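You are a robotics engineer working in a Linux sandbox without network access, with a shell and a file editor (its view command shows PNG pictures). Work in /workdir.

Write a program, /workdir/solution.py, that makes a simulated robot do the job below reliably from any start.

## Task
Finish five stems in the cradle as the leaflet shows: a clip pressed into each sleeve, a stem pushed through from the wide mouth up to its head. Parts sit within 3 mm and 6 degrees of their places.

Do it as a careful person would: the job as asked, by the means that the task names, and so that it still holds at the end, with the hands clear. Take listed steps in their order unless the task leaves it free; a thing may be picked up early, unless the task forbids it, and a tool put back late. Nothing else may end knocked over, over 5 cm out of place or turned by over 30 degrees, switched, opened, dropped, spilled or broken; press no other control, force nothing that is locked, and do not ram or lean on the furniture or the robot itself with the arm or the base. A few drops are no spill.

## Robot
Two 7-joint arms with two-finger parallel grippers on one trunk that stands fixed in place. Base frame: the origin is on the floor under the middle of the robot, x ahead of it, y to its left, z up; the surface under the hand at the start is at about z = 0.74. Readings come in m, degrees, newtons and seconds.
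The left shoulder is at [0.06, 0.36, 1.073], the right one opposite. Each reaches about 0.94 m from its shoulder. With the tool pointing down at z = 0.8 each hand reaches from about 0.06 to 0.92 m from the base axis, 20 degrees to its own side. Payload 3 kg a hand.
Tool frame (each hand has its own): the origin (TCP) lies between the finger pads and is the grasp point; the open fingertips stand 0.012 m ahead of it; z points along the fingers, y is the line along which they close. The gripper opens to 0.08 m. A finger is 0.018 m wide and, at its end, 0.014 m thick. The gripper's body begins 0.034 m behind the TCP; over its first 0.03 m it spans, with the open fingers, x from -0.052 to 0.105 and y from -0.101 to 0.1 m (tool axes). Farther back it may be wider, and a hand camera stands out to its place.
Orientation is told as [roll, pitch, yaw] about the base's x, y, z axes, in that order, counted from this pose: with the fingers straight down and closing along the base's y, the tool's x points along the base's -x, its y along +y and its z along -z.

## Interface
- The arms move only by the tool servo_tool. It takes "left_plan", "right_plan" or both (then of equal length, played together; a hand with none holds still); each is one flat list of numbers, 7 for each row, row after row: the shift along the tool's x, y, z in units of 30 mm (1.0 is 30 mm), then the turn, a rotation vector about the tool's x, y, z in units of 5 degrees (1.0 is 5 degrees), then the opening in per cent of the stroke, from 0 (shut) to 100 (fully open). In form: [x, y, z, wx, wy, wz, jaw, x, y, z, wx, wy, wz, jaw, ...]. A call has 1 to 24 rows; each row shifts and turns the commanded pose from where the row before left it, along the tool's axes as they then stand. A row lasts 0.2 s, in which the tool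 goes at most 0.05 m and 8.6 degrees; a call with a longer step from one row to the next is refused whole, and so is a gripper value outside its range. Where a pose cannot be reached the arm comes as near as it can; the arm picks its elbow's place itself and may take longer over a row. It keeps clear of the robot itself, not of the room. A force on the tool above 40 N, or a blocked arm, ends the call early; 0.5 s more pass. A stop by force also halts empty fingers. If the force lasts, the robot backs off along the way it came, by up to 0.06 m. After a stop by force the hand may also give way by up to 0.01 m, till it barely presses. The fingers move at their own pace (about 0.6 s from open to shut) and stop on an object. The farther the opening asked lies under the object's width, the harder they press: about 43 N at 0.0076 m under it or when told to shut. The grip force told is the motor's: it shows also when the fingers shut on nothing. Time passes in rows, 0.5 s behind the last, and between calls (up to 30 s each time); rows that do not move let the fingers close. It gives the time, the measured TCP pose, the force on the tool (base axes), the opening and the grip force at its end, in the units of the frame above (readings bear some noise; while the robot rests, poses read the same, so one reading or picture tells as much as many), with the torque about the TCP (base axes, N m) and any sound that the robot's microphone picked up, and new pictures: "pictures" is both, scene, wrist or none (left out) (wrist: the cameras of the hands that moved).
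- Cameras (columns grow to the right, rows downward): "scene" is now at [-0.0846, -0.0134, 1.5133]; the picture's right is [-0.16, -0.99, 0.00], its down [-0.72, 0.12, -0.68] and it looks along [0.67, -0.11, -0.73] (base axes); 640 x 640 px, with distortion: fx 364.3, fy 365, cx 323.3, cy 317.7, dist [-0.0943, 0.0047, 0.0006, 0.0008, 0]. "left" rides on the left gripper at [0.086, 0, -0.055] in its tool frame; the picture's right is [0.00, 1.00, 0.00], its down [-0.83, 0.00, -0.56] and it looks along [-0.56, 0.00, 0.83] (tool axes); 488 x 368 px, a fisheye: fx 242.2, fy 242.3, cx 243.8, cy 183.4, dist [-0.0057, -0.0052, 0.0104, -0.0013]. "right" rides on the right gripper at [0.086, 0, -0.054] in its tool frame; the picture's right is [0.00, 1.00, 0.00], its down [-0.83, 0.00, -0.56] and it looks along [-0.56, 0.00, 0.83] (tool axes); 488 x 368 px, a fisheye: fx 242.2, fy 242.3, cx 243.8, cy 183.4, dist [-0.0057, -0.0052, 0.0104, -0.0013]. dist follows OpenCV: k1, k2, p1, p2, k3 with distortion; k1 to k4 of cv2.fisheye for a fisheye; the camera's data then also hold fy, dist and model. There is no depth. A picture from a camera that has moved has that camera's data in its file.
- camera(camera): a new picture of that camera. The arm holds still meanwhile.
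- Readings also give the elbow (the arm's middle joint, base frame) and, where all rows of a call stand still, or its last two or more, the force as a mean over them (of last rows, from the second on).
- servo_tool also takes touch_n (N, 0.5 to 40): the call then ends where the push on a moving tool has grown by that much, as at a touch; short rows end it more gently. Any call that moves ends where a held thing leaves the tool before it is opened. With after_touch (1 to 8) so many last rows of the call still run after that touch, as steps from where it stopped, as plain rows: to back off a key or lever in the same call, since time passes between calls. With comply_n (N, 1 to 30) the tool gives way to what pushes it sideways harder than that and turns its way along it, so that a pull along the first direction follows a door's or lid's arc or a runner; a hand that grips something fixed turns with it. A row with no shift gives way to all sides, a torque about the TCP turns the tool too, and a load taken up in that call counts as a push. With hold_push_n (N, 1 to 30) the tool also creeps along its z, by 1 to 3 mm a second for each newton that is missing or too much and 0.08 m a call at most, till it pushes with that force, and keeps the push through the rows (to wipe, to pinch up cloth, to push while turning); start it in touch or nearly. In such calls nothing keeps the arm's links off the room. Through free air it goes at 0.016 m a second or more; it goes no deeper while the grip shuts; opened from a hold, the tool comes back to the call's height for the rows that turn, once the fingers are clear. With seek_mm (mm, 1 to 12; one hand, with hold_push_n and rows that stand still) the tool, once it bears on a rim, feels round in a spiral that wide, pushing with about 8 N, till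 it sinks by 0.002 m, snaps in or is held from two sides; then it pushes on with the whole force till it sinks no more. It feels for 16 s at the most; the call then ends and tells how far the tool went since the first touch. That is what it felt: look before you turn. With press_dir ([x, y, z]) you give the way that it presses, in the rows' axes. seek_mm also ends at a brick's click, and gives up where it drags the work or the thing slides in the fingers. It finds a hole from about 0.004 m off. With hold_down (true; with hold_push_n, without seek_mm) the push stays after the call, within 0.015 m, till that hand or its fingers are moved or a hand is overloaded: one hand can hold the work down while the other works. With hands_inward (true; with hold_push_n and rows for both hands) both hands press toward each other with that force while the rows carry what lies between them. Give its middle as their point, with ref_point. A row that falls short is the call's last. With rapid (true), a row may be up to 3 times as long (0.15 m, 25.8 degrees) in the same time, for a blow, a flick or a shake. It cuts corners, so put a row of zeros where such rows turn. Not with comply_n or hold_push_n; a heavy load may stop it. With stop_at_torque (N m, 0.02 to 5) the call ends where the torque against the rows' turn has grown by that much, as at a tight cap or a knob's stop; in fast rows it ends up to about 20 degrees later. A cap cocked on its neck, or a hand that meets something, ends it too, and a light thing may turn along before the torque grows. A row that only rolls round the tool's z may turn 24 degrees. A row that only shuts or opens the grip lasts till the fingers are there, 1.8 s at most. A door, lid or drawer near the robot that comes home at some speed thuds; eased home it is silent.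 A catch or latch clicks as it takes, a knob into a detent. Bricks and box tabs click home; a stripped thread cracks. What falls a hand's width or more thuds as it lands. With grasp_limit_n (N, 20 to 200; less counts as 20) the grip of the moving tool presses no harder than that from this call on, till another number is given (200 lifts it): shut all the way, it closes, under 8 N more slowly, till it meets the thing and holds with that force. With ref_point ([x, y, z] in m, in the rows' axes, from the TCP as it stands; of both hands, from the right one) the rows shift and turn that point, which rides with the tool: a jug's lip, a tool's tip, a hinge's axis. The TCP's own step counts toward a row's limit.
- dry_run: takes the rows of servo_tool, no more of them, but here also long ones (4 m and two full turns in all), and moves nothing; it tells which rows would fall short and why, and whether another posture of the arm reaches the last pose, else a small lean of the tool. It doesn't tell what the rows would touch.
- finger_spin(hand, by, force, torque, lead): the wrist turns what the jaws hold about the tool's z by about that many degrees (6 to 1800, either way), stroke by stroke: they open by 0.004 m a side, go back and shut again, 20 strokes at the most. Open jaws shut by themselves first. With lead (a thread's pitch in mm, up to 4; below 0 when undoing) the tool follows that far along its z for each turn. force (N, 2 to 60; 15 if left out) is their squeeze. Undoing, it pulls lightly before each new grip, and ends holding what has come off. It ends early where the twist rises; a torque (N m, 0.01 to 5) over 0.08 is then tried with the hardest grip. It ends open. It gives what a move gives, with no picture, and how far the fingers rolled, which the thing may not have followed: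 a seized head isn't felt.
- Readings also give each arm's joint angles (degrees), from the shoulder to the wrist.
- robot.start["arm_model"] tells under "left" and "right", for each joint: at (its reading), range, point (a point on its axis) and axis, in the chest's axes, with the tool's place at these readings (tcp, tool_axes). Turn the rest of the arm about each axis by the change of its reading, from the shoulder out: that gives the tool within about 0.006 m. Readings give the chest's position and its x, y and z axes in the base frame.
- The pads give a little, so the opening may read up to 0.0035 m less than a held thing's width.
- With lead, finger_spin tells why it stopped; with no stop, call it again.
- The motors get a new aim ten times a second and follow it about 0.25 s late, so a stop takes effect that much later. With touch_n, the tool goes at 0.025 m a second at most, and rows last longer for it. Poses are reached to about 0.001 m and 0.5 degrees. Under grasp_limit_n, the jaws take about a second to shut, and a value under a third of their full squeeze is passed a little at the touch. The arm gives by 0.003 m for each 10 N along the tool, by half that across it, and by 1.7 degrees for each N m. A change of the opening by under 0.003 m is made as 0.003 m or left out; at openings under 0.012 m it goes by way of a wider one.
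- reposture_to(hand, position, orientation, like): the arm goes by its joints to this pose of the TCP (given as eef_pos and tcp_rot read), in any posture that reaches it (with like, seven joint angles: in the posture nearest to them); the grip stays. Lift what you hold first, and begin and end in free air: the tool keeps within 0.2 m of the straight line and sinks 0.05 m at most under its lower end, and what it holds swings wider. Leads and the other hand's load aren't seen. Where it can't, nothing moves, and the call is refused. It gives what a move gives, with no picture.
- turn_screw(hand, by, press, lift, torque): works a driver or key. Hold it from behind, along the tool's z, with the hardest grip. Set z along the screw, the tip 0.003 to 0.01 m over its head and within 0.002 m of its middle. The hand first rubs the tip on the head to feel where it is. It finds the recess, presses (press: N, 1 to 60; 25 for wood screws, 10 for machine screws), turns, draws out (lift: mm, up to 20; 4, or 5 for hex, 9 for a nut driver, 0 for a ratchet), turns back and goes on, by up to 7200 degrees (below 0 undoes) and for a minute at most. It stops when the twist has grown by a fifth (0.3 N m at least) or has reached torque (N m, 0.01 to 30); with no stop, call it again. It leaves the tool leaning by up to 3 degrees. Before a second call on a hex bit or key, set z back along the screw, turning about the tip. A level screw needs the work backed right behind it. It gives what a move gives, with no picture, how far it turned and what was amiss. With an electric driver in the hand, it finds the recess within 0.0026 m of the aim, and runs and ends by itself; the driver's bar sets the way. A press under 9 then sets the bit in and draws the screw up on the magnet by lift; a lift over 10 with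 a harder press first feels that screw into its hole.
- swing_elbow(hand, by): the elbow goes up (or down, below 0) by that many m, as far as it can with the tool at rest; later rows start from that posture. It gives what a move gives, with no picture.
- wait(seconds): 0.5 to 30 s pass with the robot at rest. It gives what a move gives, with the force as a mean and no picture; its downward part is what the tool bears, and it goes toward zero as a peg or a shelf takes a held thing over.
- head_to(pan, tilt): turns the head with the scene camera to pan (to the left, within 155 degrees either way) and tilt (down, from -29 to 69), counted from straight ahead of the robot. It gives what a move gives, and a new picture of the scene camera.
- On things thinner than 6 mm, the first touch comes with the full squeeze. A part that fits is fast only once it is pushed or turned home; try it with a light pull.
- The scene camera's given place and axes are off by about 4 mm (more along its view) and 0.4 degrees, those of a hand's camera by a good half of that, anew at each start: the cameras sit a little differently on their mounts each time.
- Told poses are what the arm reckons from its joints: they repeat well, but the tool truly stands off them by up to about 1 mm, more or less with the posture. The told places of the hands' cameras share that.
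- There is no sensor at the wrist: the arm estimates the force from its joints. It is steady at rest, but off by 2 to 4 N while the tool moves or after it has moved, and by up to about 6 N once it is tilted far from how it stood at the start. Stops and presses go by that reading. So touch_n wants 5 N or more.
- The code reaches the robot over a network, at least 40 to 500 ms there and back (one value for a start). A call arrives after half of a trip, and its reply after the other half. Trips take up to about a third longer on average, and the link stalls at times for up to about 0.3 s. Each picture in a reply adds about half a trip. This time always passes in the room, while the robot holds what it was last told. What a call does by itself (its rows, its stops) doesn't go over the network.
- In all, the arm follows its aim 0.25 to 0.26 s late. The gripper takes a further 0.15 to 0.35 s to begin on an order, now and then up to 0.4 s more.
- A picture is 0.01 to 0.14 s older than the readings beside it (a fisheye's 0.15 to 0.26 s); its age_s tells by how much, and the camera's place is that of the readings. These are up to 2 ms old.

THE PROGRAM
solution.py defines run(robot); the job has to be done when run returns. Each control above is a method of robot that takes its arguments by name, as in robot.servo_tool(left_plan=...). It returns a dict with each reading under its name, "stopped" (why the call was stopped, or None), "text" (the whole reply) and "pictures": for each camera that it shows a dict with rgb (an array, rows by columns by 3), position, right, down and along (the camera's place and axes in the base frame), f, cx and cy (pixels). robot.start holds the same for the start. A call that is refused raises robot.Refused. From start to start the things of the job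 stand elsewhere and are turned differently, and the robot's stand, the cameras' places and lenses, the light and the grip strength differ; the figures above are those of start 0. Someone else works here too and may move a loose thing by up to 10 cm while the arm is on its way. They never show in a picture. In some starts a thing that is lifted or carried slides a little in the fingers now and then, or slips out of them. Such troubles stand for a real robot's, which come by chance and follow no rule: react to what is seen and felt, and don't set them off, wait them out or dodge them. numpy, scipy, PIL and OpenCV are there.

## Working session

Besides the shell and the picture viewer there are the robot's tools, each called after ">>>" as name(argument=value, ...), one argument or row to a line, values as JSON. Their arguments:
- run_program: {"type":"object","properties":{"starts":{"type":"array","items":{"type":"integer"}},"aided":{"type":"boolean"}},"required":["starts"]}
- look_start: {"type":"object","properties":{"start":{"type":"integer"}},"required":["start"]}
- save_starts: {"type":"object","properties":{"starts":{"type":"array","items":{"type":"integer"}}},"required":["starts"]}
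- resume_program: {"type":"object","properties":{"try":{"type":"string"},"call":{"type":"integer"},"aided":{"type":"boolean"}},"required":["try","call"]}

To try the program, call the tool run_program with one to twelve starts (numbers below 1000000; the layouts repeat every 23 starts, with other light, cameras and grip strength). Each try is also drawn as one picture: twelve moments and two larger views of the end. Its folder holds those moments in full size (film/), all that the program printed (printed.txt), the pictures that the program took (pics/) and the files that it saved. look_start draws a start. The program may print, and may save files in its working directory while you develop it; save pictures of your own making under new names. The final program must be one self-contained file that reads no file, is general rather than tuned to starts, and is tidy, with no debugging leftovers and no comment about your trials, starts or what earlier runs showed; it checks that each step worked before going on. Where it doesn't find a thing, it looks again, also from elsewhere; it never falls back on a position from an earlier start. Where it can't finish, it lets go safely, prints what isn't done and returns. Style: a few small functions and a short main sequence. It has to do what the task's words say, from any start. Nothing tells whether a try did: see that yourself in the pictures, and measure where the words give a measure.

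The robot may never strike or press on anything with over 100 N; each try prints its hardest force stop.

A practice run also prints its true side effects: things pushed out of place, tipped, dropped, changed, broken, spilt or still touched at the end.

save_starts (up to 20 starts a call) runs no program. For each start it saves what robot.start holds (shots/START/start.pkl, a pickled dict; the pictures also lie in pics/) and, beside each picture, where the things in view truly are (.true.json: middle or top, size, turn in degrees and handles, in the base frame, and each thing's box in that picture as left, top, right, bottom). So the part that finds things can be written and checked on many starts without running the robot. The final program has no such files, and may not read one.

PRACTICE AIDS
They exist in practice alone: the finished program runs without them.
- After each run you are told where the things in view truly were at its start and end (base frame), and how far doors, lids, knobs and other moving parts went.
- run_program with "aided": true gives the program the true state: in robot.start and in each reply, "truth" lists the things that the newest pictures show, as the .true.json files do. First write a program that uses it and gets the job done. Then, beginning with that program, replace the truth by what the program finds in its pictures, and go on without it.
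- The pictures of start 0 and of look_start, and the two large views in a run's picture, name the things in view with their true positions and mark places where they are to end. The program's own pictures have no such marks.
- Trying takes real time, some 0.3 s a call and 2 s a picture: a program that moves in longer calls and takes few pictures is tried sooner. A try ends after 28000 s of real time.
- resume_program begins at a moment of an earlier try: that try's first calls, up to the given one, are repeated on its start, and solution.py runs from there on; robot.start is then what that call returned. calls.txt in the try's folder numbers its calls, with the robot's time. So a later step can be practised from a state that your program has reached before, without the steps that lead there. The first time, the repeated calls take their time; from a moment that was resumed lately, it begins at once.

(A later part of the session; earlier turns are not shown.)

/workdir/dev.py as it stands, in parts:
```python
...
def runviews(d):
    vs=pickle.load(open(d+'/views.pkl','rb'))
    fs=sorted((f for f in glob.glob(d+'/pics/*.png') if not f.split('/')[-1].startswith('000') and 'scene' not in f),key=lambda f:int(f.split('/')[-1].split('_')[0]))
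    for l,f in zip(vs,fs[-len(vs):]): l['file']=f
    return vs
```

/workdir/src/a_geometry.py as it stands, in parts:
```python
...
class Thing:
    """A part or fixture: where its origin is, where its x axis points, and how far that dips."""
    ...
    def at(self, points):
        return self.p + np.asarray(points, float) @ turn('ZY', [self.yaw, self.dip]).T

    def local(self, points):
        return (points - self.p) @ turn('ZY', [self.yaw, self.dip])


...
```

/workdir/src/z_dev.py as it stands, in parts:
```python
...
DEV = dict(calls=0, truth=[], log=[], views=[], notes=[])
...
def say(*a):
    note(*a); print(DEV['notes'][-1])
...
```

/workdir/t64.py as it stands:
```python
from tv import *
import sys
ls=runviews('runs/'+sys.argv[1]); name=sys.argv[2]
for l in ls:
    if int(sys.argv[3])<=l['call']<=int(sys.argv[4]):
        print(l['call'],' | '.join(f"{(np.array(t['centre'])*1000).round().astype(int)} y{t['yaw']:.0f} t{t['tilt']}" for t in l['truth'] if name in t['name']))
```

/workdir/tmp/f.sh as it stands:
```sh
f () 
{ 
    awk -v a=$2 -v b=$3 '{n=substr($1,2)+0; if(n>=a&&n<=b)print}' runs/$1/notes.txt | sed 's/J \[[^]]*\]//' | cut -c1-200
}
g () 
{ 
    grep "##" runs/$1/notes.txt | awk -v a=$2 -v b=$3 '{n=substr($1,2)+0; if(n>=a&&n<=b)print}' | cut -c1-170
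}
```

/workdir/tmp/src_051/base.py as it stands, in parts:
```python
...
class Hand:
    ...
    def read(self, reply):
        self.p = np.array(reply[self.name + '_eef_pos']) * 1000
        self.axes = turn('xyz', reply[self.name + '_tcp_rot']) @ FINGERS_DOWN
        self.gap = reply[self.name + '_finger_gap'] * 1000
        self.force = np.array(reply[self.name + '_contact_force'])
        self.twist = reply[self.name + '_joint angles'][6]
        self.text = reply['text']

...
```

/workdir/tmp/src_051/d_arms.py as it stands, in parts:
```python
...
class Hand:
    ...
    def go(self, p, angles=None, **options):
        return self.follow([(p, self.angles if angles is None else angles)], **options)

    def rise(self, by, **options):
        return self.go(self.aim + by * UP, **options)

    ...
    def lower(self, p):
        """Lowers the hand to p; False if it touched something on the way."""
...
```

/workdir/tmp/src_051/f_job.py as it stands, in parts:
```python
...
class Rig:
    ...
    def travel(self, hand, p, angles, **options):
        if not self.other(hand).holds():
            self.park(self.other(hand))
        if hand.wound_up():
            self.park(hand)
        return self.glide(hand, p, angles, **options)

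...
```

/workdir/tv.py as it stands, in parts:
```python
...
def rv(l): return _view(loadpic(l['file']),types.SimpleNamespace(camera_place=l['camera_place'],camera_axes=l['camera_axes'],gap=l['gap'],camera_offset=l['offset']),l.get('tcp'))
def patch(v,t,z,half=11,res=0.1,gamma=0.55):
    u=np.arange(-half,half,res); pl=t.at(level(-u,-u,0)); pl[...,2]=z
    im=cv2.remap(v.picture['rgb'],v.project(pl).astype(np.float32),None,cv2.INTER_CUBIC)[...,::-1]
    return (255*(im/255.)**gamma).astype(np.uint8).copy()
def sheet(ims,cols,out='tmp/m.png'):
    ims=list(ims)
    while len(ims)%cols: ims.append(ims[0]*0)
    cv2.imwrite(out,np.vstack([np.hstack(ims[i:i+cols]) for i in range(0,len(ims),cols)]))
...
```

>>> run_program(
  starts=[0,5,20,19,6,14],
  aided=true,
)

```text
start 0: the program ran to its end; ended at 3071 s after 1474 calls; force stops 3, the hardest at 40 N; side effects: none; picture: runs/052_start0/film.png
truly, at the start (base frame, m): bare sleeve middle [0.587, 0.191, 0.748], turned 5.0 degrees; bare stem middle [0.7, -0.21, 0.755], turned 6.0 degrees; bare sleeve middle [0.587, 0.114, 0.748], turned 165.0 degrees; bare stem middle [0.702, -0.245, 0.755], turned 4.0 degrees; bare sleeve middle [0.849, 0.142, 0.748], turned -135.0 degrees; bare stem middle [0.704, -0.281, 0.755], turned 3.0 degrees; bare sleeve middle [0.725, 0.118, 0.748], turned -28.0 degrees; bare stem middle [0.706, -0.317, 0.755], turned 2.0 degrees; bare sleeve middle [0.795, 0.307, 0.748], turned 124.0 degrees; bare stem middle [0.708, -0.353, 0.755], turned 0.0 degrees; roller clip middle [0.708, 0.245, 0.742], turned -179.0 degrees; tied white cord middle [0.538, -0.235, 0.741]; tied white cord middle [0.539, -0.266, 0.741]; tied white cord middle [0.54, -0.301, 0.74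]; tied white cord middle [0.541, -0.336, 0.74]; tied white cord middle [0.543, -0.368, 0.739]
truly, at the end (base frame, m): bare sleeve middle [0.77, -0.067, 0.776], turned 90.0 degrees; bare stem middle [0.7, -0.21, 0.755], turned 6.0 degrees; bare sleeve middle [0.725, -0.067, 0.776], turned 90.0 degrees; bare stem middle [0.702, -0.245, 0.755], turned 4.0 degrees; bare sleeve middle [0.86, -0.066, 0.776], turned 90.0 degrees; bare stem middle [0.704, -0.281, 0.755], turned 3.0 degrees; bare sleeve middle [0.68, -0.067, 0.776], turned 90.0 degrees; bare stem middle [0.706, -0.317, 0.755], turned 2.0 degrees; bare sleeve middle [0.815, -0.066, 0.776], turned 90.0 degrees; bare stem middle [0.708, -0.353, 0.755], turned 0.0 degrees; roller clip middle [0.615, 0.133, 0.744], turned 95.0 degrees; roller clip middle [0.815, -0.064, 0.784], turned 91.0 degrees; roller clip middle [0.829, -0.009, 0.75], turned -60.0 degrees; roller clip middle [0.746, -0.026, 0.754], turned -81.0 degrees; flat brown box lid flap middle [0.715, 0.413, 0.741], turned to 0.0 degrees (shut 90.0, open 0.0); flat brown box right lid wing middle [0.615, 0.501, 0.741], turned to 0.0 degrees (shut 90.0, open 0.0)
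truly, parts that move: flat brown box right back ear turns from 90 (shut) to 0 (open) degrees: 0 at the start, 0 to 0 on the way, 0 at the end; white tip turns from 0 (shut) to 90 (open) degrees: 3 at the start, 3 to 4 on the way, 4 at the end; white tip turns from 0 (shut) to 90 (open) degrees: 8 at the start, 8 to 8 on the way, 8 at the end; white tip turns from 0 (shut) to 90 (open) degrees: -5 at the start, -5 to -5 on the way, -5 at the end; white tip turns from 0 (shut) to 90 (open) degrees: 3 at the start, 3 to 3 on the way, 3 at the end; white tip turns from 0 (shut) to 90 (open) degrees: 4 at the start, 4 to 4 on the way, 4 at the end; white tip turns from 0 (shut) to 90 (open) degrees: -7 at the start, -7 to -7 on the way, -7 at the end; flat brown box lid flap turns from 90 (shut) to 0 (open) degrees: 0 at the start, 0 to 0 on the way, 0 at the end
Not finished: no clip could be taken. Not in place: 3 clip(s).
[1474] ## real 2525

start 5: the program ran to its end; ended at 1635 s after 952 calls; force stops 0; side effects: none; picture: runs/052_start5/film.png
truly, at the start (base frame, m): bare sleeve middle [0.719, 0.22, 0.748], turned -178.0 degrees; bare stem middle [0.666, -0.157, 0.755], turned 2.0 degrees; bare sleeve middle [0.874, 0.272, 0.748], turned -33.0 degrees; bare stem middle [0.666, -0.193, 0.755], turned 0.0 degrees; bare sleeve middle [0.703, 0.283, 0.748], turned 90.0 degrees; bare stem middle [0.665, -0.229, 0.755], turned -1.0 degrees; bare sleeve middle [0.583, 0.27, 0.748], turned -74.0 degrees; bare stem middle [0.665, -0.265, 0.755], turned -2.0 degrees; bare sleeve middle [0.783, 0.323, 0.748], turned 39.0 degrees; bare stem middle [0.665, -0.3, 0.755], turned -4.0 degrees; roller clip middle [0.658, 0.263, 0.742], turned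 169.0 degrees; roller clip middle [0.629, 0.289, 0.742], turned 110.0 degrees; roller clip middle [0.644, 0.205, 0.742], turned -33.0 degrees; stem rest middle [0.679, -0.229, 0.746], turned -91.0 degrees; tied white cord middle [0.514, -0.169, 0.722]; tied white cord middle [0.515, -0.2, 0.72]
truly, at the end (base frame, m): bare sleeve middle [0.725, 0.033, 0.776], turned 90.0 degrees; bare stem middle [0.666, -0.157, 0.755], turned 2.0 degrees; bare sleeve middle [0.815, 0.033, 0.776], turned 90.0 degrees; bare stem middle [0.666, -0.193, 0.755], turned 0.0 degrees; bare sleeve middle [0.86, 0.034, 0.776], turned 90.0 degrees; bare stem middle [0.665, -0.229, 0.755], turned -1.0 degrees; bare sleeve middle [0.77, 0.033, 0.776], turned 90.0 degrees; bare stem middle [0.665, -0.265, 0.755], turned -2.0 degrees; bare sleeve middle [0.68, 0.033, 0.776], turned 90.0 degrees; bare stem middle [0.665, -0.3, 0.755], turned -4.0 degrees; roller clip middle [0.704, 0.023, 0.766], turned 90.0 degrees; roller clip middle [0.77, 0.035, 0.784], turned 90.0 degrees; roller clip middle [0.725, 0.035, 0.784], turned 90.0 degrees; roller clip middle [0.815, 0.035, 0.784], turned 90.0 degrees; roller clip middle [0.86, 0.036, 0.784], turned 90.0 degrees; flat brown box right lid wing middle [0.614, 0.601, 0.741], turned to 0.0 degrees (shut 90.0, open 0.0)
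truly, parts that move: flat brown box right lid wing turns from 90 (shut) to 0 (open) degrees: 0 at the start, 0 to 0 on the way, 0 at the end; white tip turns from 0 (shut) to 90 (open) degrees: 8 at the start, 8 to 8 on the way, 8 at the end; white tip turns from 0 (shut) to 90 (open) degrees: -5 at the start, -5 to -5 on the way, -5 at the end; white tip turns from 0 (shut) to 90 (open) degrees: 3 at the start, 3 to 3 on the way, 3 at the end; white tip turns from 0 (shut) to 90 (open) degrees: -7 at the start, -7 to -7 on the way, -7 at the end; white tip turns from 0 (shut) to 90 (open) degrees: 4 at the start, 4 to 4 on the way, 4 at the end; white tip turns from 0 (shut) to 90 (open) degrees: 4 at the start, -5 to 4 on the way, 4 at the end; flat brown box right back ear turns from 90 (shut) to 0 (open) degrees: 0 at the start, 0 to 0 on the way, 0 at the end
Not finished: no clip could be taken. Not in place: 1 clip(s).
[952] ## real 1533

start 20: the program ran to its end; ended at 1970 s after 1208 calls; force stops 0; side effects: none; picture: runs/052_start20/film.png
truly, at the start (base frame, m): bare sleeve middle [0.589, 0.33, 0.748], turned 29.0 degrees; bare stem middle [0.775, -0.064, 0.755], turned -9.0 degrees; bare sleeve middle [0.635, 0.468, 0.748], turned 158.0 degrees; bare stem middle [0.768, -0.099, 0.755], turned -11.0 degrees; bare sleeve middle [0.818, 0.376, 0.748], turned 160.0 degrees; bare stem middle [0.76, -0.134, 0.755], turned -12.0 degrees; bare sleeve middle [0.687, 0.274, 0.748], turned 7.0 degrees; bare stem middle [0.753, -0.169, 0.755], turned -13.0 degrees; bare sleeve middle [0.793, 0.289, 0.748], turned -44.0 degrees; bare stem middle [0.746, -0.204, 0.755], turned -15.0 degrees; roller clip middle [0.561, -0.096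, 0.742], turned 59.0 degrees; roller clip middle [0.582, -0.033, 0.742], turned -46.0 degrees; roller clip middle [0.612, 0.251, 0.742], turned -96.0 degrees; tied white cord middle [0.588, -0.146, 0.744]; tied white cord middle [0.596, -0.112, 0.745]; tied white cord middle [0.581, -0.177, 0.744]
truly, at the end (base frame, m): bare sleeve middle [0.68, 0.08, 0.777], turned 90.0 degrees; bare stem middle [0.775, -0.064, 0.755], turned -9.0 degrees; bare sleeve middle [0.86, 0.083, 0.776], turned 89.0 degrees; bare stem middle [0.768, -0.099, 0.755], turned -11.0 degrees; bare sleeve middle [0.815, 0.083, 0.776], turned 90.0 degrees; bare stem middle [0.76, -0.134, 0.755], turned -12.0 degrees; bare sleeve middle [0.725, 0.083, 0.776], turned 90.0 degrees; bare stem middle [0.753, -0.169, 0.755], turned -13.0 degrees; bare sleeve middle [0.77, 0.083, 0.776], turned 90.0 degrees; bare stem middle [0.746, -0.204, 0.755], turned -15.0 degrees; roller clip middle [0.68, 0.083, 0.785], turned 90.0 degrees; roller clip middle [0.77, 0.085, 0.784], turned 90.0 degrees; roller clip middle [0.725, 0.085, 0.784], turned 90.0 degrees; roller clip middle [0.86, 0.085, 0.784], turned 91.0 degrees; roller clip middle [0.815, 0.085, 0.784], turned 91.0 degrees; flat brown box right lid wing middle [0.614, 0.651, 0.741], turned to 0.0 degrees (shut 90.0, open 0.0)
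truly, parts that move: white tip turns from 0 (shut) to 90 (open) degrees: -5 at the start, -5 to -5 on the way, -5 at the end; white tip turns from 0 (shut) to 90 (open) degrees: 8 at the start, 8 to 8 on the way, 8 at the end; white tip turns from 0 (shut) to 90 (open) degrees: 3 at the start, 3 to 3 on the way, 3 at the end; white tip turns from 0 (shut) to 90 (open) degrees: -7 at the start, -7 to -7 on the way, -7 at the end; white tip turns from 0 (shut) to 90 (open) degrees: 4 at the start, 4 to 4 on the way, 4 at the end; flat brown box right lid wing turns from 90 (shut) to 0 (open) degrees: 0 at the start, 0 to 0 on the way, 0 at the end; flat brown box lid flap turns from 90 (shut) to 0 (open) degrees: 0 at the start, 0 to 0 on the way, 0 at the end; flat brown box lid turns from 90 (shut) to 0 (open) degrees: 0 at the start, 0 to 0 on the way, 0 at the end
[1208] ## real 1930

start 19: the program ran to its end; ended at 1828 s after 1061 calls; force stops 0; side effects: none; picture: runs/052_start19/film.png
truly, at the start (base frame, m): bare sleeve middle [0.608, 0.345, 0.748], turned -75.0 degrees; bare stem middle [0.761, -0.146, 0.755], turned 16.0 degrees; bare sleeve middle [0.727, 0.303, 0.748], turned 70.0 degrees; bare stem middle [0.769, -0.181, 0.755], turned 14.0 degrees; bare sleeve middle [0.718, 0.407, 0.748], turned 80.0 degrees; bare stem middle [0.777, -0.216, 0.755], turned 13.0 degrees; bare sleeve middle [0.878, 0.272, 0.748], turned -5.0 degrees; bare stem middle [0.785, -0.251, 0.755], turned 12.0 degrees; bare sleeve middle [0.614, 0.241, 0.748], turned -110.0 degrees; bare stem middle [0.793, -0.286, 0.755], turned 10.0 degrees; roller clip middle [0.635, -0.031, 0.742], turned 42.0 degrees; flat brown box right back ear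 middle [0.604, 0.7, 0.741], turned to 0.0 degrees (shut 90.0, open 0.0); flat brown box right side middle [0.604, 0.8, 0.741], turned to 0.0 degrees (shut 90.0, open 0.0); flat brown box right front ear middle [0.604, 0.902, 0.741], turned to -0.0 degrees (shut 90.0, open 0.0); flat brown box right lid wing middle [0.614, 0.601, 0.741], turned to 0.0 degrees (shut 90.0, open 0.0); tied white cord middle [0.605, -0.198, 0.745]
truly, at the end (base frame, m): bare sleeve middle [0.815, 0.033, 0.776], turned 90.0 degrees; bare stem middle [0.761, -0.146, 0.755], turned 16.0 degrees; bare sleeve middle [0.77, 0.033, 0.776], turned 90.0 degrees; bare stem middle [0.769, -0.181, 0.755], turned 14.0 degrees; bare sleeve middle [0.68, 0.033, 0.776], turned 90.0 degrees; bare stem middle [0.777, -0.216, 0.755], turned 13.0 degrees; bare sleeve middle [0.725, 0.033, 0.776], turned 90.0 degrees; bare stem middle [0.785, -0.251, 0.755], turned 12.0 degrees; bare sleeve middle [0.86, 0.033, 0.776], turned 90.0 degrees; bare stem middle [0.793, -0.286, 0.755], turned 10.0 degrees; roller clip middle [0.77, 0.035, 0.784], turned 90.0 degrees; roller clip middle [0.86, 0.035, 0.784], turned 90.0 degrees; roller clip middle [0.725, 0.035, 0.784], turned 90.0 degrees; roller clip middle [0.679, 0.035, 0.784], turned 90.0 degrees; roller clip middle [0.815, 0.035, 0.784], turned 90.0 degrees; flat brown box right lid wing middle [0.614, 0.601, 0.741], turned to 0.0 degrees (shut 90.0, open 0.0)
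truly, parts that move: flat brown box right back ear turns from 90 (shut) to 0 (open) degrees: 0 at the start, 0 to 0 on the way, 0 at the end; flat brown box right side turns from 90 (shut) to 0 (open) degrees: 0 at the start, 0 to 0 on the way, 0 at the end; flat brown box right front ear turns from 90 (shut) to 0 (open) degrees: -0 at the start, -0 to -0 on the way, -0 at the end; flat brown box right lid wing turns from 90 (shut) to 0 (open) degrees: 0 at the start, 0 to 0 on the way, 0 at the end; flat brown box lid flap turns from 90 (shut) to 0 (open) degrees: 0 at the start, 0 to 0 on the way, 0 at the end; white tip turns from 0 (shut) to 90 (open) degrees: -5 at the start, -5 to -5 on the way, -5 at the end; white tip turns from 0 (shut) to 90 (open) degrees: 8 at the start, 8 to 8 on the way, 8 at the end; white tip turns from 0 (shut) to 90 (open) degrees: 3 at the start, 3 to 3 on the way, 3 at the end
[1061] ## real 1744

start 6: the program ran to its end; ended at 1799 s after 961 calls; force stops 0; side effects: none; picture: runs/052_start6/film.png
truly, at the start (base frame, m): bare sleeve middle [0.741, 0.288, 0.748], turned 89.0 degrees; bare stem middle [0.754, -0.134, 0.755], turned 11.0 degrees; bare sleeve middle [0.635, -0.067, 0.748], turned 175.0 degrees; bare stem middle [0.759, -0.17, 0.755], turned 9.0 degrees; bare sleeve middle [0.67, 0.366, 0.748], turned 70.0 degrees; bare stem middle [0.764, -0.205, 0.755], turned 8.0 degrees; bare sleeve middle [0.804, 0.25, 0.748], turned -68.0 degrees; bare stem middle [0.769, -0.241, 0.755], turned 7.0 degrees; bare sleeve middle [0.794, 0.435, 0.748], turned -58.0 degrees; bare stem middle [0.774, -0.276, 0.755], turned 5.0 degrees; roller clip middle [0.644, 0.291, 0.742], turned -80.0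 degrees; roller clip middle [0.57, 0.223, 0.742], turned -121.0 degrees; roller clip middle [0.657, 0.086, 0.75], turned -87.0 degrees; tied white cord middle [0.598, -0.205, 0.745]; tied white cord middle [0.594, -0.173, 0.745]; tied white cord middle [0.602, -0.24, 0.745]
truly, at the end (base frame, m): bare sleeve middle [0.77, 0.033, 0.776], turned 90.0 degrees; bare stem middle [0.776, -0.192, 0.761], turned 52.0 degrees; bare sleeve middle [0.86, 0.033, 0.776], turned 90.0 degrees; bare stem middle [0.759, -0.17, 0.755], turned 9.0 degrees; bare sleeve middle [0.725, 0.033, 0.776], turned 90.0 degrees; bare stem middle [0.764, -0.205, 0.755], turned 8.0 degrees; bare sleeve middle [0.68, 0.034, 0.776], turned 90.0 degrees; bare stem middle [0.769, -0.241, 0.755], turned 7.0 degrees; bare sleeve middle [0.815, 0.034, 0.776], turned 90.0 degrees; bare stem middle [0.774, -0.276, 0.755], turned 5.0 degrees; roller clip middle [0.77, 0.035, 0.784], turned 89.0 degrees; roller clip middle [0.725, 0.035, 0.784], turned 90.0 degrees; roller clip middle [0.86, 0.035, 0.784], turned 90.0 degrees; roller clip middle [0.815, 0.036, 0.784], turned 89.0 degrees; roller clip middle [0.68, 0.036, 0.784], turned 90.0 degrees; flat brown box right lid wing middle [0.614, 0.601, 0.741], turned to 0.0 degrees (shut 90.0, open 0.0)
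truly, parts that move: white tip turns from 0 (shut) to 90 (open) degrees: -5 at the start, -5 to -5 on the way, -5 at the end; white tip turns from 0 (shut) to 90 (open) degrees: 8 at the start, 8 to 8 on the way, 8 at the end; white tip turns from 0 (shut) to 90 (open) degrees: 3 at the start, 3 to 3 on the way, 3 at the end; white tip turns from 0 (shut) to 90 (open) degrees: -7 at the start, -7 to -7 on the way, -7 at the end; white tip turns from 0 (shut) to 90 (open) degrees: 4 at the start, 4 to 4 on the way, 4 at the end; flat brown box right lid wing turns from 90 (shut) to 0 (open) degrees: 0 at the start, 0 to 0 on the way, 0 at the end; flat brown box right back ear turns from 90 (shut) to 0 (open) degrees: 0 at the start, 0 to 0 on the way, 0 at the end; flat brown box lid flap turns from 90 (shut) to 0 (open) degrees: 0 at the start, 0 to 0 on the way, 0 at the end
[961] ## real 1661

start 14: the program ran to its end; ended at 2441 s after 1483 calls; force stops 0; side effects: th clip3 on the floor; picture: runs/052_start14/film.png
truly, at the start (base frame, m): bare sleeve middle [0.636, 0.308, 0.748], turned -83.0 degrees; bare stem middle [0.797, -0.199, 0.755], turned -2.0 degrees; bare sleeve middle [0.802, 0.303, 0.748], turned -13.0 degrees; bare stem middle [0.794, -0.234, 0.755], turned -4.0 degrees; bare sleeve middle [0.776, 0.23, 0.748], turned -167.0 degrees; bare stem middle [0.791, -0.27, 0.755], turned -5.0 degrees; bare sleeve middle [0.562, 0.282, 0.748], turned 43.0 degrees; bare stem middle [0.787, -0.306, 0.755], turned -6.0 degrees; bare sleeve middle [0.874, 0.226, 0.748], turned -143.0 degrees; bare stem middle [0.784, -0.341, 0.755], turned -8.0 degrees; tied white cord middle [0.633, -0.199, 0.745]; tied white cord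 middle [0.629, -0.231, 0.745]; tied white cord middle [0.625, -0.266, 0.745]; tied white cord middle [0.621, -0.301, 0.744]; tied white cord middle [0.617, -0.333, 0.744]; clip bar middle [0.597, 0.033, 0.746], turned -90.0 degrees
truly, at the end (base frame, m): bare sleeve middle [0.86, -0.017, 0.776], turned 90.0 degrees; bare stem middle [0.797, -0.199, 0.755], turned -2.0 degrees; bare sleeve middle [0.77, -0.017, 0.776], turned 90.0 degrees; bare stem middle [0.794, -0.234, 0.755], turned -4.0 degrees; bare sleeve middle [0.815, -0.018, 0.776], turned 90.0 degrees; bare stem middle [0.791, -0.27, 0.755], turned -5.0 degrees; bare sleeve middle [0.725, -0.017, 0.776], turned 90.0 degrees; bare stem middle [0.787, -0.306, 0.755], turned -6.0 degrees; bare sleeve middle [0.68, -0.018, 0.776], turned 90.0 degrees; bare stem middle [0.784, -0.341, 0.755], turned -8.0 degrees; roller clip middle [0.77, -0.015, 0.784], turned 90.0 degrees; roller clip middle [0.815, -0.016, 0.784], turned 90.0 degrees; roller clip middle [0.624, 0.051, 0.742], turned -169.0 degrees; roller clip middle [0.68, -0.016, 0.784], turned 90.0 degrees; flat brown box right lid wing middle [0.615, 0.55, 0.741], turned to 0.0 degrees (shut 90.0, open 0.0); flat brown box right back ear middle [0.605, 0.649, 0.741], turned to 0.0 degrees (shut 90.0, open 0.0)
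truly, parts that move: flat brown box right lid wing turns from 90 (shut) to 0 (open) degrees: 0 at the start, 0 to 0 on the way, 0 at the end; flat brown box right back ear turns from 90 (shut) to 0 (open) degrees: 0 at the start, 0 to 0 on the way, 0 at the end; white tip turns from 0 (shut) to 90 (open) degrees: -5 at the start, -5 to -5 on the way, -5 at the end; white tip turns from 0 (shut) to 90 (open) degrees: 8 at the start, 8 to 8 on the way, 8 at the end; white tip turns from 0 (shut) to 90 (open) degrees: 4 at the start, 4 to 4 on the way, 4 at the end; flat brown box lid flap turns from 90 (shut) to 0 (open) degrees: 0 at the start, 0 to 0 on the way, 0 at the end; flat brown box lid turns from 90 (shut) to 0 (open) degrees: 0 at the start, 0 to 0 on the way, 0 at the end; white tip turns from 0 (shut) to 90 (open) degrees: 4 at the start, 4 to 4 on the way, 4 at the end
Not finished: no clip could be taken. Not in place: 2 clip(s).
[1483] ## real 2400
```

```bash
cd /workdir; cat >> tmp/f.sh <<'E'
h() { grep "##" runs/$1/notes.txt | awk -v a=$2 -v b=$3 '{n=substr($1,2)+0; if(n>=a&&n<=b)print}' | grep -vE "## (in_hand|recover|MISHAP|seat_sleeve|press True|drag)" | sed -E 's/## //; s/ [0-9]+s$//; s/np.float64//g; s/array//; s/ +/ /g; s/\[ /[/g; s/roller //; s/inspect //' | cut -c1-125; }
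E
. tmp/f.sh; grep -n "CHAOS" runs/052_start0/notes.txt | cut -c1-80; h 052_start0 380 900 | head -75
```

```text
103:[98] ## CHAOS drop sleeve [745.7 -68.7 819.4]
197:[182] ## CHAOS drop sleeve [586.5 197.9 818.8]
244:[221] ## CHAOS drop sleeve [804.9  48.3 818.7]
525:[488] ## CHAOS drop clip [745.6 -64.6 819.3]
596:[554] ## CHAOS drop clip [751.5 -70.8 820.2]
659:[615] ## CHAOS drop clip [838.6 -74.8 817.1]
[393] sight_perch sleeve astray [805. 20.4 763.7] 109 s0.52 err [1. 0.4 -1.3] -0 t66 dip -18.0 from s0.44
[393] sleeve astray [805. 20.4 763.7] 109 s0.52 err [1. 0.4 -1.3] -0 t66 left
[393] plan 9.3 left (([45., 25., 0.]), 60) -> sleeve [570. 154. 747.9] 270
[402] take True gap 16.4
[418] sight_perch sleeve on its left [550.8 160.5 747.9] -90 s0.63 err [-0.2 0.5 -3.1] -0 t90 dip 0.0 from s0.63
[418] sleeve on its left [550.8 160.5 747.9] -90 s0.63 err [-0.2 0.5 -3.1] -0 t90 left
[418] plan 0.0 left (([90., 45., 0.]), 80) -> sleeve [550.8 160.5 747.9] -90
[425] take True gap 67.9
[439] sight_perch sleeve on its left [548. 160. 747.9] -91 s0.63 err [-1. -1. -1.1] -0 t42 dip 0.0 from s0.63
[439] sleeve on its left [548. 160. 747.9] -91 s0.63 err [-1. -1. -1.1] -0 t42 left
[439] plan 0.0 left (([90., 45., 0.]), 80) -> sleeve [548. 160. 747.9] -91
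[446] take True gap 67.9
[454] sight_perch sleeve [545. 159.3 747.9] -91 s0.74 err [-1. -0.7 -0.1] -0 t0 dip 0.0 from s0.74
[454] sleeve [545. 159.3 747.9] -91 s0.74 err [-1. -0.7 -0.1] -0 t0 left
[454] plan 0.5 left (([90., 25., 0.]), 80) -> GOAL [680.7 -66.1 775.5] 90
[460] take True gap 67.6
[476] clip [805.1 90.6 742.5] -5 s0.65 err [0.1 0.6 0.5] -0 t0 left
[476] plan 2.0 left (([90., 45., 0.]), 19) -> GOAL [816. -64.7 785.5] 90
[483] take True gap 10.2
[488] CHAOS drop clip [745.6 -64.6 819.3]
[506] check_sleeves [[-0.4, -0.5], [-0.6, -0.3], [0.0, -0.6], [-0.5, -0.6], [-0.8, -0.3]]
[510] clip [652.1 -139.6 742.5] -169 s0.68 err [0.1 0.4 0.5] 1 t0 left
[510] plan 0.1 right (([90., 25., 0.]), 19) -> GOAL [861.1 -64.4 785.5] 90
[515] clip [652. -139.9 742.5] -169 s0.64 err [0. 0.1 0.5] 1 t0 right
[515] plan 0.1 right (([90., 25., 0.]), 19) -> GOAL [861.1 -64.4 785.5] 90
[522] take True gap 10.5
[537] press_clip snap [860.7 -65.9 775.5]
[542] clip [707.9 245.5 742.5] -179 s0.73 err [-0.1 0.5 0.5] -0 t0 left
[542] plan 0.4 left (([90., 35., 0.]), 19) -> GOAL [815.9 -64.7 785.5] 90
[550] take True gap 10.5
[554] CHAOS drop clip [751.5 -70.8 820.2]
[572] check_sleeves [[0.2, 0.4], [-0.7, -0.1], [-0.1, -0.4], [-0.5, -0.6], [-0.6, -0.6]]
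[580] clip [644.3 -54.4 742.5] 172 s0.51 err [0.3 0.6 0.5] 1 t0 left
[580] plan 1.8 left (([-172.5, 10. , 0. ]), 16) -> clip [610. 134. 742.5] 30
[587] take True gap 6.2
[599] clip [610.4 134. 742.5] 31 s0.72 err [0.4 -0. 0.5] 1 t0 left
[599] plan 0.1 right (([90., 20., 0.]), 19) -> GOAL [815.8 -64.7 785.5] 90
[604] clip [610.6 133.6 742.5] 30 s0.64 err [0.6 -0.4 0.5] 0 t0 right
[604] plan 0.1 right (([90., 20., 0.]), 19) -> GOAL [815.8 -64.7 785.5] 90
[611] take True gap 10.5
[615] CHAOS drop clip [838.6 -74.8 817.1]
[633] check_sleeves [[0.3, 0.4], [-0.9, -0.1], [-0.3, -0.4], [-0.6, -0.6], [-0.7, -0.3]]
[637] clip [749.3 -63.6 765.5] 90 s0.44 err [0.3 -0.6 -0.5] 0 t0 right
[637] plan 0.0 left (([-90., 0., 0.]), 76) -> clip [749.2 -14. 765.5] 90
[642] clip [749.2 -62.9 765.5] 91 s0.61 err [0.2 0.1 -0.5] 1 t0 left
[642] plan 0.0 left (([-90., 0., 0.]), 76) -> clip [749.1 -14. 765.5] 91
[659] clip [750.6 -49. 765.5] 91 s0.54 err [-0.4 -0. -0.5] 0 t0 left
[659] plan 0.2 right (([90., 0., 0.]), 31) -> clip [748.1 -49. 765.5] 91
[672] clip on its side [751.7 -47.2 766.8] 68 s0.30 err [0.7 1.8 0.8] -23 t0 right
[672] plan 0.0 right (([90., 0., 0.]), 31) -> clip on its side [748.1 -47.2 766.8] 68
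[687] GONE clip on its side [748.1 -47.2 766.8] 0.30
[691] clip [742.9 -120.7 742.5] -71 s0.67 err [-0.1 0.3 0.5] 0 t0 right
[691] plan 2.3 right (([165., 0., 0.]), 17) -> clip [590. 134. 742.5] 0
[696] take False gap 0.0
[704] clip face down [755.9 -79.6 765.5] -12 s0.32 err [2.9 0.4 -0.5] 88 t180 right
[704] plan 0.0 left (([-90., 0., 0.]), 76) -> clip face down [750.9 -79.6 765.5] -12
[709] clip face down [753.6 -80. 765.5] -99 s0.70 err [0.6 -0. -0.5] 1 t180 left
[709] plan 0.0 left (([-90., 0., 0.]), 76) -> clip face down [748.6 -80. 765.5] -99
[722] clip face down [747.5 -79.5 765.5] -100 s0.62 no truth left
[722] plan 0.3 right (([90., 0., 0.]), 31) -> clip face down [747.4 -14. 765.5] -100
[727] clip face down [747.9 -80.9 765.5] -102 s0.36 no truth right
[727] plan 0.2 right (([90., 0., 0.]), 31) -> clip face down [747.8 -14. 765.5] -102
[737] clip [836.4 -74.5 765.5] 90 s0.46 no truth right
[737] plan 1.7 right (([90., -15., 0.]), 76) -> clip [836.4 -13.9 765.5] 90
[754] GONE clip [836.4 -13.9 765.5] 0.46
[758] clip [801.1 -177.8 742.5] -71 s0.71 no truth right
[758] plan 1.5 right (([-7.5, 20. , 0. ]), 16) -> clip [610. 134. 742.5] 120
[767] take True gap 6.2
[806] GONE clip [694.4 -82.8 765.5] 0.28
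[810] clip [609.8 134.2 742.5] 120 s0.74 no truth left
[810] plan 0.1 right (([90., 20., 0.]), 19) -> GOAL [815.8 -64.9 785.5] 90
[815] clip [610. 133.9 742.5] 120 s0.64 err [0. -0.1 0.5] -0 t0 right
[815] plan 0.1 right (([90., 20., 0.]), 19) -> GOAL [815.8 -64.9 785.5] 90
[821] take True gap 10.2
[833] press_clip snap [815.7 -65.9 775.5]
```

```bash
cd /workdir; . tmp/f.sh; f 052_start0 643 654 | grep -v "##"; echo; f 052_start0 660 668| grep -v "##"; echo;  f 052_start0 728 750| grep -v "##"; f 052_start0 692 696| grep -v "##"; python t64.py 052_start0 clip 642 760 | cut -c1-150
```

```text
[643] l 11 [701.9 -64.7 812.8] [ -0.2   0.  -89.9] F [-0.5 -0.1  1.2] gap 76.0    
[644] l 2 [701.9 -64.6 811.9] [ -0.2   0.  -90. ] F [-0.4 -0.5  1.8] gap 76.0    
[645] l 2 [702.8 -63.4 812.8] [ -0.2   0.  -90. ] F [-0.7 -0.9  1.9] gap 76.0    
[646] l 1 [702.5 -63.6 788.4] [ -0.2   0.  -90. ] F [-0.3  1.   1.3] gap 76.0  {'touch_n': 6}  
[647] l 1 [702.7 -63.6 780.8] [ -0.1   0.  -90. ] F [-0.5  0.7  2.9] gap 76.0  {'touch_n': 6}  
[648] l 2 [702.9 -62.7 780.4] [  0.   0. -90.] F [-1.2  0.6  4.3] gap 76.0    
[649] l 2 [703.6 -62.7 779.8] [  0.4   0.  -89.9] F [-1.4  1.1  8. ] gap 76.0    
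[650] l 14 [703.4 -52.5 780.2] [  0.6  -0.2 -89.8] F [-0.1  1.5  3.6] gap 76.0  {'touch_n': 18} stopped in row 6 (left hand): the force on the tool changed by as much as was asked; the commanded pose 
[651] l 2 [703.5 -53.  800.2] [  0.5  -0.3 -89.8] F [-1.4 -0.2  0.8] gap 76.0    
[652] l 7 [705.8 -86.9 814.6] [   0.    -0.3 -120. ] F [ 1.2 -0.2  1.3] gap 80.0    
[653] l 1 [706.3 -86.9 805.7] [   0.1   -0.3 -119.9] F [ 0.6 -0.2  2.2] gap 80.0  {'touch_n': 8}  
[654] l 2 [706.4 -86.9 806. ] [   0.1   -0.3 -119.9] F [ 0.7 -0.2  2.2] gap 80.0    

[660] l 22 [ 480.5  540.2 1017. ] [   0.1   -0.4 -134.7] F [ 0.2 -0.8  2.2] gap 80.0    
[661] r 21 [727.6  30.5 813.6] [  0.    0.  105.2] F [-0.6 -1.  -1.4] gap 79.7    
[662] r 1 [727.8  30.7 795.7] [  0.    0.  105.2] F [ 0.5 -1.1  0. ] gap 79.7  {'touch_n': 8}  
[663] r 2 [727.8  30.6 795.7] [  0.    0.  105.2] F [ 0.5 -0.8  0. ] gap 79.7    
[665] r 4 [739.8  30.6 812.9] [  0.    0.  105.2] F [-1.4 -0.8 -1.8] gap 79.7    
[666] r 1 [739.7  30.6 789.3] [  0.    0.  105.2] F [-0.7  0.8 -1.9] gap 79.7  {'touch_n': 8}  
[667] r 2 [739.8  30.6 789.6] [  0.    0.  105.2] F [-0.4  0.9 -1.8] gap 79.7    

[728] r 6 [724.7 -82.3 812.3] [-0.1  0.1 90.3] F [-0.5 -1.6 -1.1] gap 31.6    
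[729] r 2 [726.2 -81.1 812.5] [-0.1  0.1 90.3] F [-0.2 -1.1  0.3] gap 31.6    
[730] r 1 [726.2 -81.2 789.3] [-0.1  0.1 90.3] F [-0.3  0.2 -1.3] gap 31.6  {'touch_n': 6}  
[731] r 1 [726.6 -80.9 789.2] [-0.1  0.1 90.3] F [ 0.6 -0.9 -0.8] gap 31.6  {'touch_n': 6} stopped in row 1 (right hand): the force on the tool changed by as much as was asked; the commanded pose now 
[732] r 1 [725.9 -81.7 788.9] [-0.1  0.1 90.3] F [ 0.3 -0.4 -0.2] gap 31.6  {'touch_n': 6} stopped in row 1 (right hand): the force on the tool changed by as much as was asked; the commanded pose now 
[733] r 2 [725.4 -80.7 808.1] [-0.1  0.1 90.3] F [ 1.7 -0.2 -0.7] gap 31.6    
[734] r 11 [764.1 -32.4 813.1] [  0.2  -0.2 149.8] F [ 1.3 -0.6 -0.8] gap 80.0    
[735] r 1 [764.2 -32.5 803.5] [  0.3  -0.3 149.7] F [ 0.6 -1.6 -0.5] gap 80.0  {'touch_n': 8}  
[736] r 2 [764.3 -32.4 803.8] [  0.2  -0.2 149.7] F [ 0.7 -1.5 -0.5] gap 80.0    
[738] r 11 [792.9 -68.9 815.7] [  0.2 -15.1  89.7] F [ 0.8 -0.3 -0.5] gap 76.0    
[739] r 1 [793.7 -68.9 791.1] [  0.2 -15.1  89.8] F [-0.9 -1.5  0.3] gap 76.0  {'touch_n': 6}  
[740] r 1 [793.8 -69.1 782.8] [  0.  -15.1  89.8] F [ 0.2 -2.1  3. ] gap 76.0  {'touch_n': 6}  
[741] r 2 [793.7 -69.1 782.7] [ -0.1 -15.1  89.8] F [ 0.8 -2.   3.6] gap 76.0    
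[742] r 2 [793.7 -69.1 782.7] [ -0.1 -15.1  89.8] F [ 0.8 -2.3  3.4] gap 76.0    
[743] r 2 [793.7 -69.1 782.6] [ -0.1 -15.1  89.8] F [ 0.3 -2.4  5. ] gap 76.0    
[744] r 2 [792.9 -68.7 782.2] [ -0.4 -15.1  89.9] F [ 1.5 -2.7  4.2] gap 76.0    
[745] r 2 [793.1 -68.8 781.8] [ -0.7 -15.1  90. ] F [-1.7 -2.2  8.8] gap 75.6    
[746] r 17 [794.7 -56.5 782.2] [ -0.6 -14.5  90.2] F [-0.2 -2.8  0. ] gap 76.0  {'touch_n': 18} stopped in row 7 (right hand): the force on the tool changed by as much as was asked; the commanded pose
[747] r 2 [794.3 -55.8 801.4] [ -0.5 -14.6  90.2] F [ 0.7 -1.2 -1.1] gap 76.0    
[748] r 13 [751.4   9.1 813.4] [  0.1  -0.2 165.2] F [-0.2 -2.6 -0.9] gap 80.0    
[749] r 1 [751.6   8.5 803.5] [  0.1  -0.2 165.1] F [-0.2  0.5  0.7] gap 80.0  {'touch_n': 8}  
[750] r 2 [751.5   8.6 803.5] [  0.1  -0.2 165.1] F [0.2 0.5 0.6] gap 80.0    
[692] r 21 [ 743.  -125.3  813.1] [ 0.   0.  94.5] F [ 2.1 -1.3 -0.6] gap 17.0    
[693] r 2 [ 743.  -125.4  762.3] [ 0.   0.  94.4] F [-0.4  0.5 -1.1] gap 17.0  {'touch_n': 6}  
[694] r 1 [ 743.1 -125.2  753.2] [ 0.  -0.1 94.4] F [-0.8 -0.2 -2.3] gap 17.0  {'touch_n': 6}  
[695] r 1 [ 743.  -125.3  753.2] [ 0.   0.  94.4] F [-0.6 -0.3 -2.2] gap 0.0  {'grasp_limit_n': 30}  
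[696] r 3 [ 743.5 -125.8  777.7] [ 0.  -0.1 94.3] F [ 0.8  1.2 -0.5] gap 0.0    
642 [753 -80 766] y-100 t180 | [ 743 -121  742] y-71 t0 | [836 -74 766] y90 t0 | [749 -63 766] y90 t0 | [597 -17 746] y-90 t0
655 [753 -80 766] y-100 t180 | [860 -64 784] y90 t0 | [ 743 -121  742] y-71 t0 | [836 -74 766] y90 t0 | [751 -49 766] y91 t0 | [597 -17 746] y-90 t0
659 [753 -80 766] y-100 t180 | [ 743 -121  742] y-71 t0 | [836 -74 766] y90 t0 | [751 -49 766] y91 t0 | [597 -17 746] y-90 t0
664 [753 -80 766] y-100 t180 | [ 743 -121  742] y-71 t0 | [836 -74 766] y90 t0 | [751 -49 766] y91 t0 | [597 -17 746] y-90 t0
668 [753 -80 766] y-100 t180 | [ 743 -121  742] y-71 t0 | [836 -74 766] y90 t0 | [751 -49 766] y91 t0 | [597 -17 746] y-90 t0
672 [753 -80 766] y-100 t180 | [ 743 -121  742] y-71 t0 | [836 -74 766] y90 t0 | [751 -49 766] y91 t0 | [597 -17 746] y-90 t0
684 [753 -80 766] y-100 t180 | [ 743 -121  742] y-71 t0 | [836 -74 766] y90 t0 | [747 -50 766] y91 t0 | [597 -17 746] y-90 t0
687 [753 -80 766] y-100 t180 | [860 -64 784] y90 t0 | [ 743 -121  742] y-71 t0 | [836 -74 766] y90 t0 | [747 -50 766] y91 t0 | [597 -17 746] y-90 t0
691 [753 -80 766] y-100 t180 | [860 -64 784] y90 t0 | [ 743 -121  742] y-71 t0 | [836 -74 766] y90 t0 | [747 -50 766] y91 t0
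700 [753 -80 766] y-100 t180 | [860 -64 784] y90 t0 | [ 801 -178  742] y-72 t0 | [836 -74 766] y90 t0 | [747 -50 766] y91 t0 | [597 -17 746] y-90 t0
704 [753 -80 766] y-100 t180 | [860 -64 784] y90 t0 | [ 801 -178  742] y-72 t0 | [836 -74 766] y90 t0 | [747 -50 766] y91 t0 | [597 -17 746] y-90 t0
709 [753 -80 766] y-100 t180 | [860 -64 784] y90 t0 | [ 801 -178  742] y-72 t0 | [836 -74 766] y90 t0 | [747 -50 766] y91 t0 | [597 -17 746] y-90 t0
722 
727 
737 
751 
754 
758 
```

```bash
cd /workdir; cat > t80.py <<'E'
from tv import *
ims=[]
for run,call,x,y in (('052_start0',659,747.5,-44),('052_start0',672,747.5,-44),('052_start0',709,747.5,-90)):
    l=[l for l in runviews('runs/'+run) if l['call']==call][0]; v=rv(l); print(v.place)
    im=patch(v,Thing('t',np.array([x,y,778.]),0),778,half=25,res=0.1,gamma=0.6)
    for dx in (-9,9): cv2.line(im,(0,250-dx*10),(60,250-dx*10),(0,0,255),1); cv2.line(im,(440,250-dx*10),(500,250-dx*10),(0,0,255),1)
    ims.append(im)
sheet(ims,3)
E
python t80.py
```

```text
[760.3 -45.5 865.1]
[755.3 -37.8 860.5]
[752.9 -81.2 860.6]
```

View /workdir/tmp/m.png

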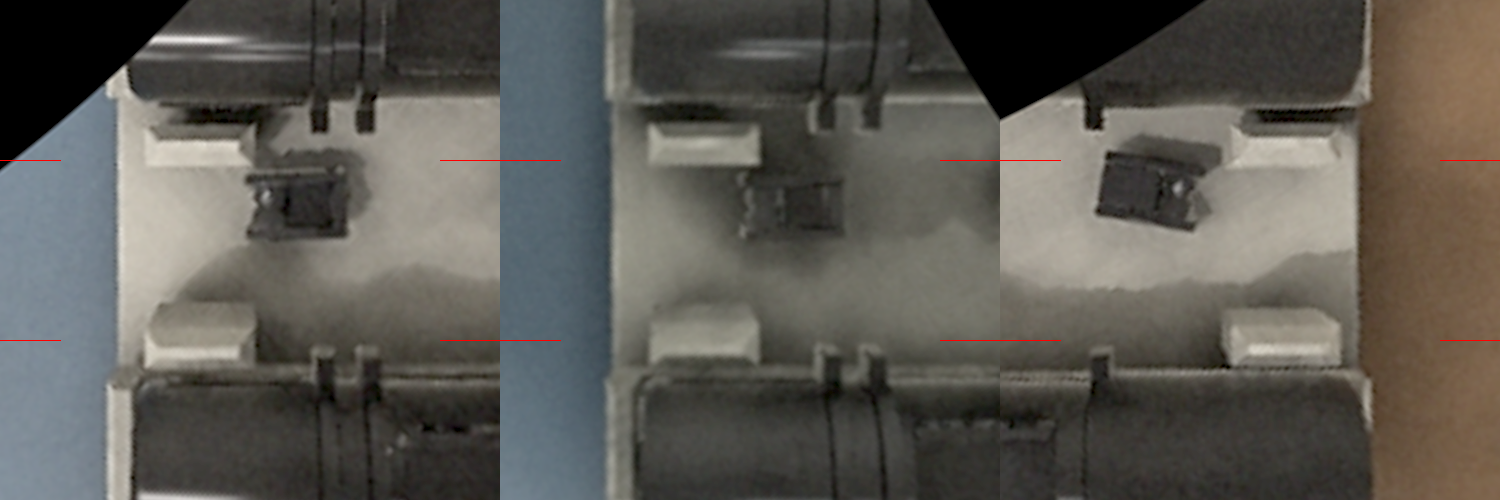

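```bash
cd /workdir; ls runs/052_start0/cp* -v | tr '\n' ' '; python - <<'E'
cp=open('runs/052_start0/cp_633.txt').read()
open('tmp/x_play.py','w').write(f"CP={cp!r}\n"+'''
DEV['final']=False
def assemble(rig):
    B=rig.bench
    for hand,yaw,gx,seats in ((rig.left,-90,-22.5,-2),(rig.left,-90,-67.5,-2),(rig.right,90,22.5,-1),(rig.right,90,-67.5,-2)):
        for dx in (0,-0.8,0.8,-1.6,1.6):
            p=B.cradle.at([gx+seats*22.5+dx,27.5,40]); a=np.array([yaw,0.,0.])
            rig.travel(hand,p,a,jaw=abs(seats)*45-14)
            ok=hand.lower(p)
            if ok:
                out=[]; c=hand.aim
                for s in (3.5,-3.5):
                    hand.go(c+[s,0,0],step=1.5,rest=2); out.append(B.cradle.local(hand.p)[0]-gx-seats*22.5)
                hand.go(c); say(hand.name,gx,seats,'dx',dx,'range',np.array(out),'gap',hand.gap,hand.p[2]); hand.rise(25); break
            say('blocked',dx,hand.p); hand.rise(15)
''')
E
./build.sh src/z_dev.py tmp/x_play.py
```

```text
runs/052_start0/cp_33.txt runs/052_start0/cp_77.txt runs/052_start0/cp_104.txt runs/052_start0/cp_188.txt runs/052_start0/cp_207.txt runs/052_start0/cp_230.txt runs/052_start0/cp_351.txt runs/052_start0/cp_377.txt runs/052_start0/cp_472.txt runs/052_start0/cp_506.txt runs/052_start0/cp_537.txt runs/052_start0/cp_572.txt runs/052_start0/cp_633.txt runs/052_start0/cp_833.txt runs/052_start0/cp_1466.txt 1895 solution.py
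```

>>> resume_program(
  try="052_start0",
  call=633,
  aided=true,
)

```text
start 0: the program ran to its end; ended at 1390 s after 35 calls; force stops 0; side effects: none; picture: runs/053_start0/film.png
truly, at the start (base frame, m): bare sleeve middle [0.587, 0.191, 0.748], turned 5.0 degrees; bare stem middle [0.7, -0.21, 0.755], turned 6.0 degrees; bare sleeve middle [0.587, 0.114, 0.748], turned 165.0 degrees; bare stem middle [0.702, -0.245, 0.755], turned 4.0 degrees; bare sleeve middle [0.849, 0.142, 0.748], turned -135.0 degrees; bare stem middle [0.704, -0.281, 0.755], turned 3.0 degrees; bare sleeve middle [0.725, 0.118, 0.748], turned -28.0 degrees; bare stem middle [0.706, -0.317, 0.755], turned 2.0 degrees; bare sleeve middle [0.795, 0.307, 0.748], turned 124.0 degrees; bare stem middle [0.708, -0.353, 0.755], turned 0.0 degrees; roller clip middle [0.708, 0.245, 0.742], turned -179.0 degrees; tied white cord middle [0.538, -0.235, 0.741]; tied white cord middle [0.539, -0.266, 0.741]; tied white cord middle [0.54, -0.301, 0.74]; tied white cord middle [0.541, -0.336, 0.74]; tied white cord middle [0.543, -0.368, 0.739]
truly, at the end (base frame, m): bare sleeve middle [0.77, -0.067, 0.776], turned 90.0 degrees; bare stem middle [0.7, -0.21, 0.755], turned 6.0 degrees; bare sleeve middle [0.725, -0.067, 0.776], turned 90.0 degrees; bare stem middle [0.702, -0.245, 0.755], turned 4.0 degrees; bare sleeve middle [0.86, -0.066, 0.776], turned 90.0 degrees; bare stem middle [0.704, -0.281, 0.755], turned 3.0 degrees; bare sleeve middle [0.68, -0.067, 0.776], turned 90.0 degrees; bare stem middle [0.706, -0.317, 0.755], turned 2.0 degrees; bare sleeve middle [0.815, -0.067, 0.776], turned 90.0 degrees; bare stem middle [0.708, -0.353, 0.755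], turned 0.0 degrees; flat brown box right back ear middle [0.604, 0.6, 0.741], turned to 0.0 degrees (shut 90.0, open 0.0); flat brown box right lid wing middle [0.615, 0.501, 0.741], turned to 0.0 degrees (shut 90.0, open 0.0); tied white cord middle [0.543, -0.368, 0.739]; flat brown box right side middle [0.604, 0.7, 0.741], turned to 0.0 degrees (shut 90.0, open 0.0); tied white cord middle [0.541, -0.336, 0.74]; flat brown box lid middle [0.715, 0.504, 0.741], turned to 0.0 degrees (shut 90.0, open 0.0)
truly, parts that move: flat brown box right back ear turns from 90 (shut) to 0 (open) degrees: 0 at the start, 0 to 0 on the way, 0 at the end; flat brown box right lid wing turns from 90 (shut) to 0 (open) degrees: 0 at the start, 0 to 0 on the way, 0 at the end; flat brown box right side turns from 90 (shut) to 0 (open) degrees: 0 at the start, 0 to 0 on the way, 0 at the end; flat brown box lid flap turns from 90 (shut) to 0 (open) degrees: 0 at the start, 0 to 0 on the way, 0 at the end; flat brown box lid turns from 90 (shut) to 0 (open) degrees: 0 at the start, 0 to 0 on the way, 0 at the end; flat brown box left lid wing turns from 90 (shut) to 0 (open) degrees: 0 at the start, 0 to 0 on the way, 0 at the end; flat brown box back wall turns from 90 (shut) to 0 (open) degrees: -0 at the start, -0 to -0 on the way, -0 at the end; flat brown box left back ear turns from 90 (shut) to 0 (open) degrees: 0 at the start, 0 to 0 on the way, 0 at the end
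[642] left -22.5 -2 dx 0 range [ 0.7 -2.1] gap 76.0 780.2
[650] left -67.5 -2 dx 0 range [ 1.1 -2. ] gap 76.0 779.9000000000001
[658] right 22.5 -1 dx 0 range [ 0.7 -1.5] gap 30.700000000000003 779.1
[666] right -67.5 -2 dx 0 range [ 1.1 -1.9] gap 76.30000000000001 780.0
[668] ## real 76
```

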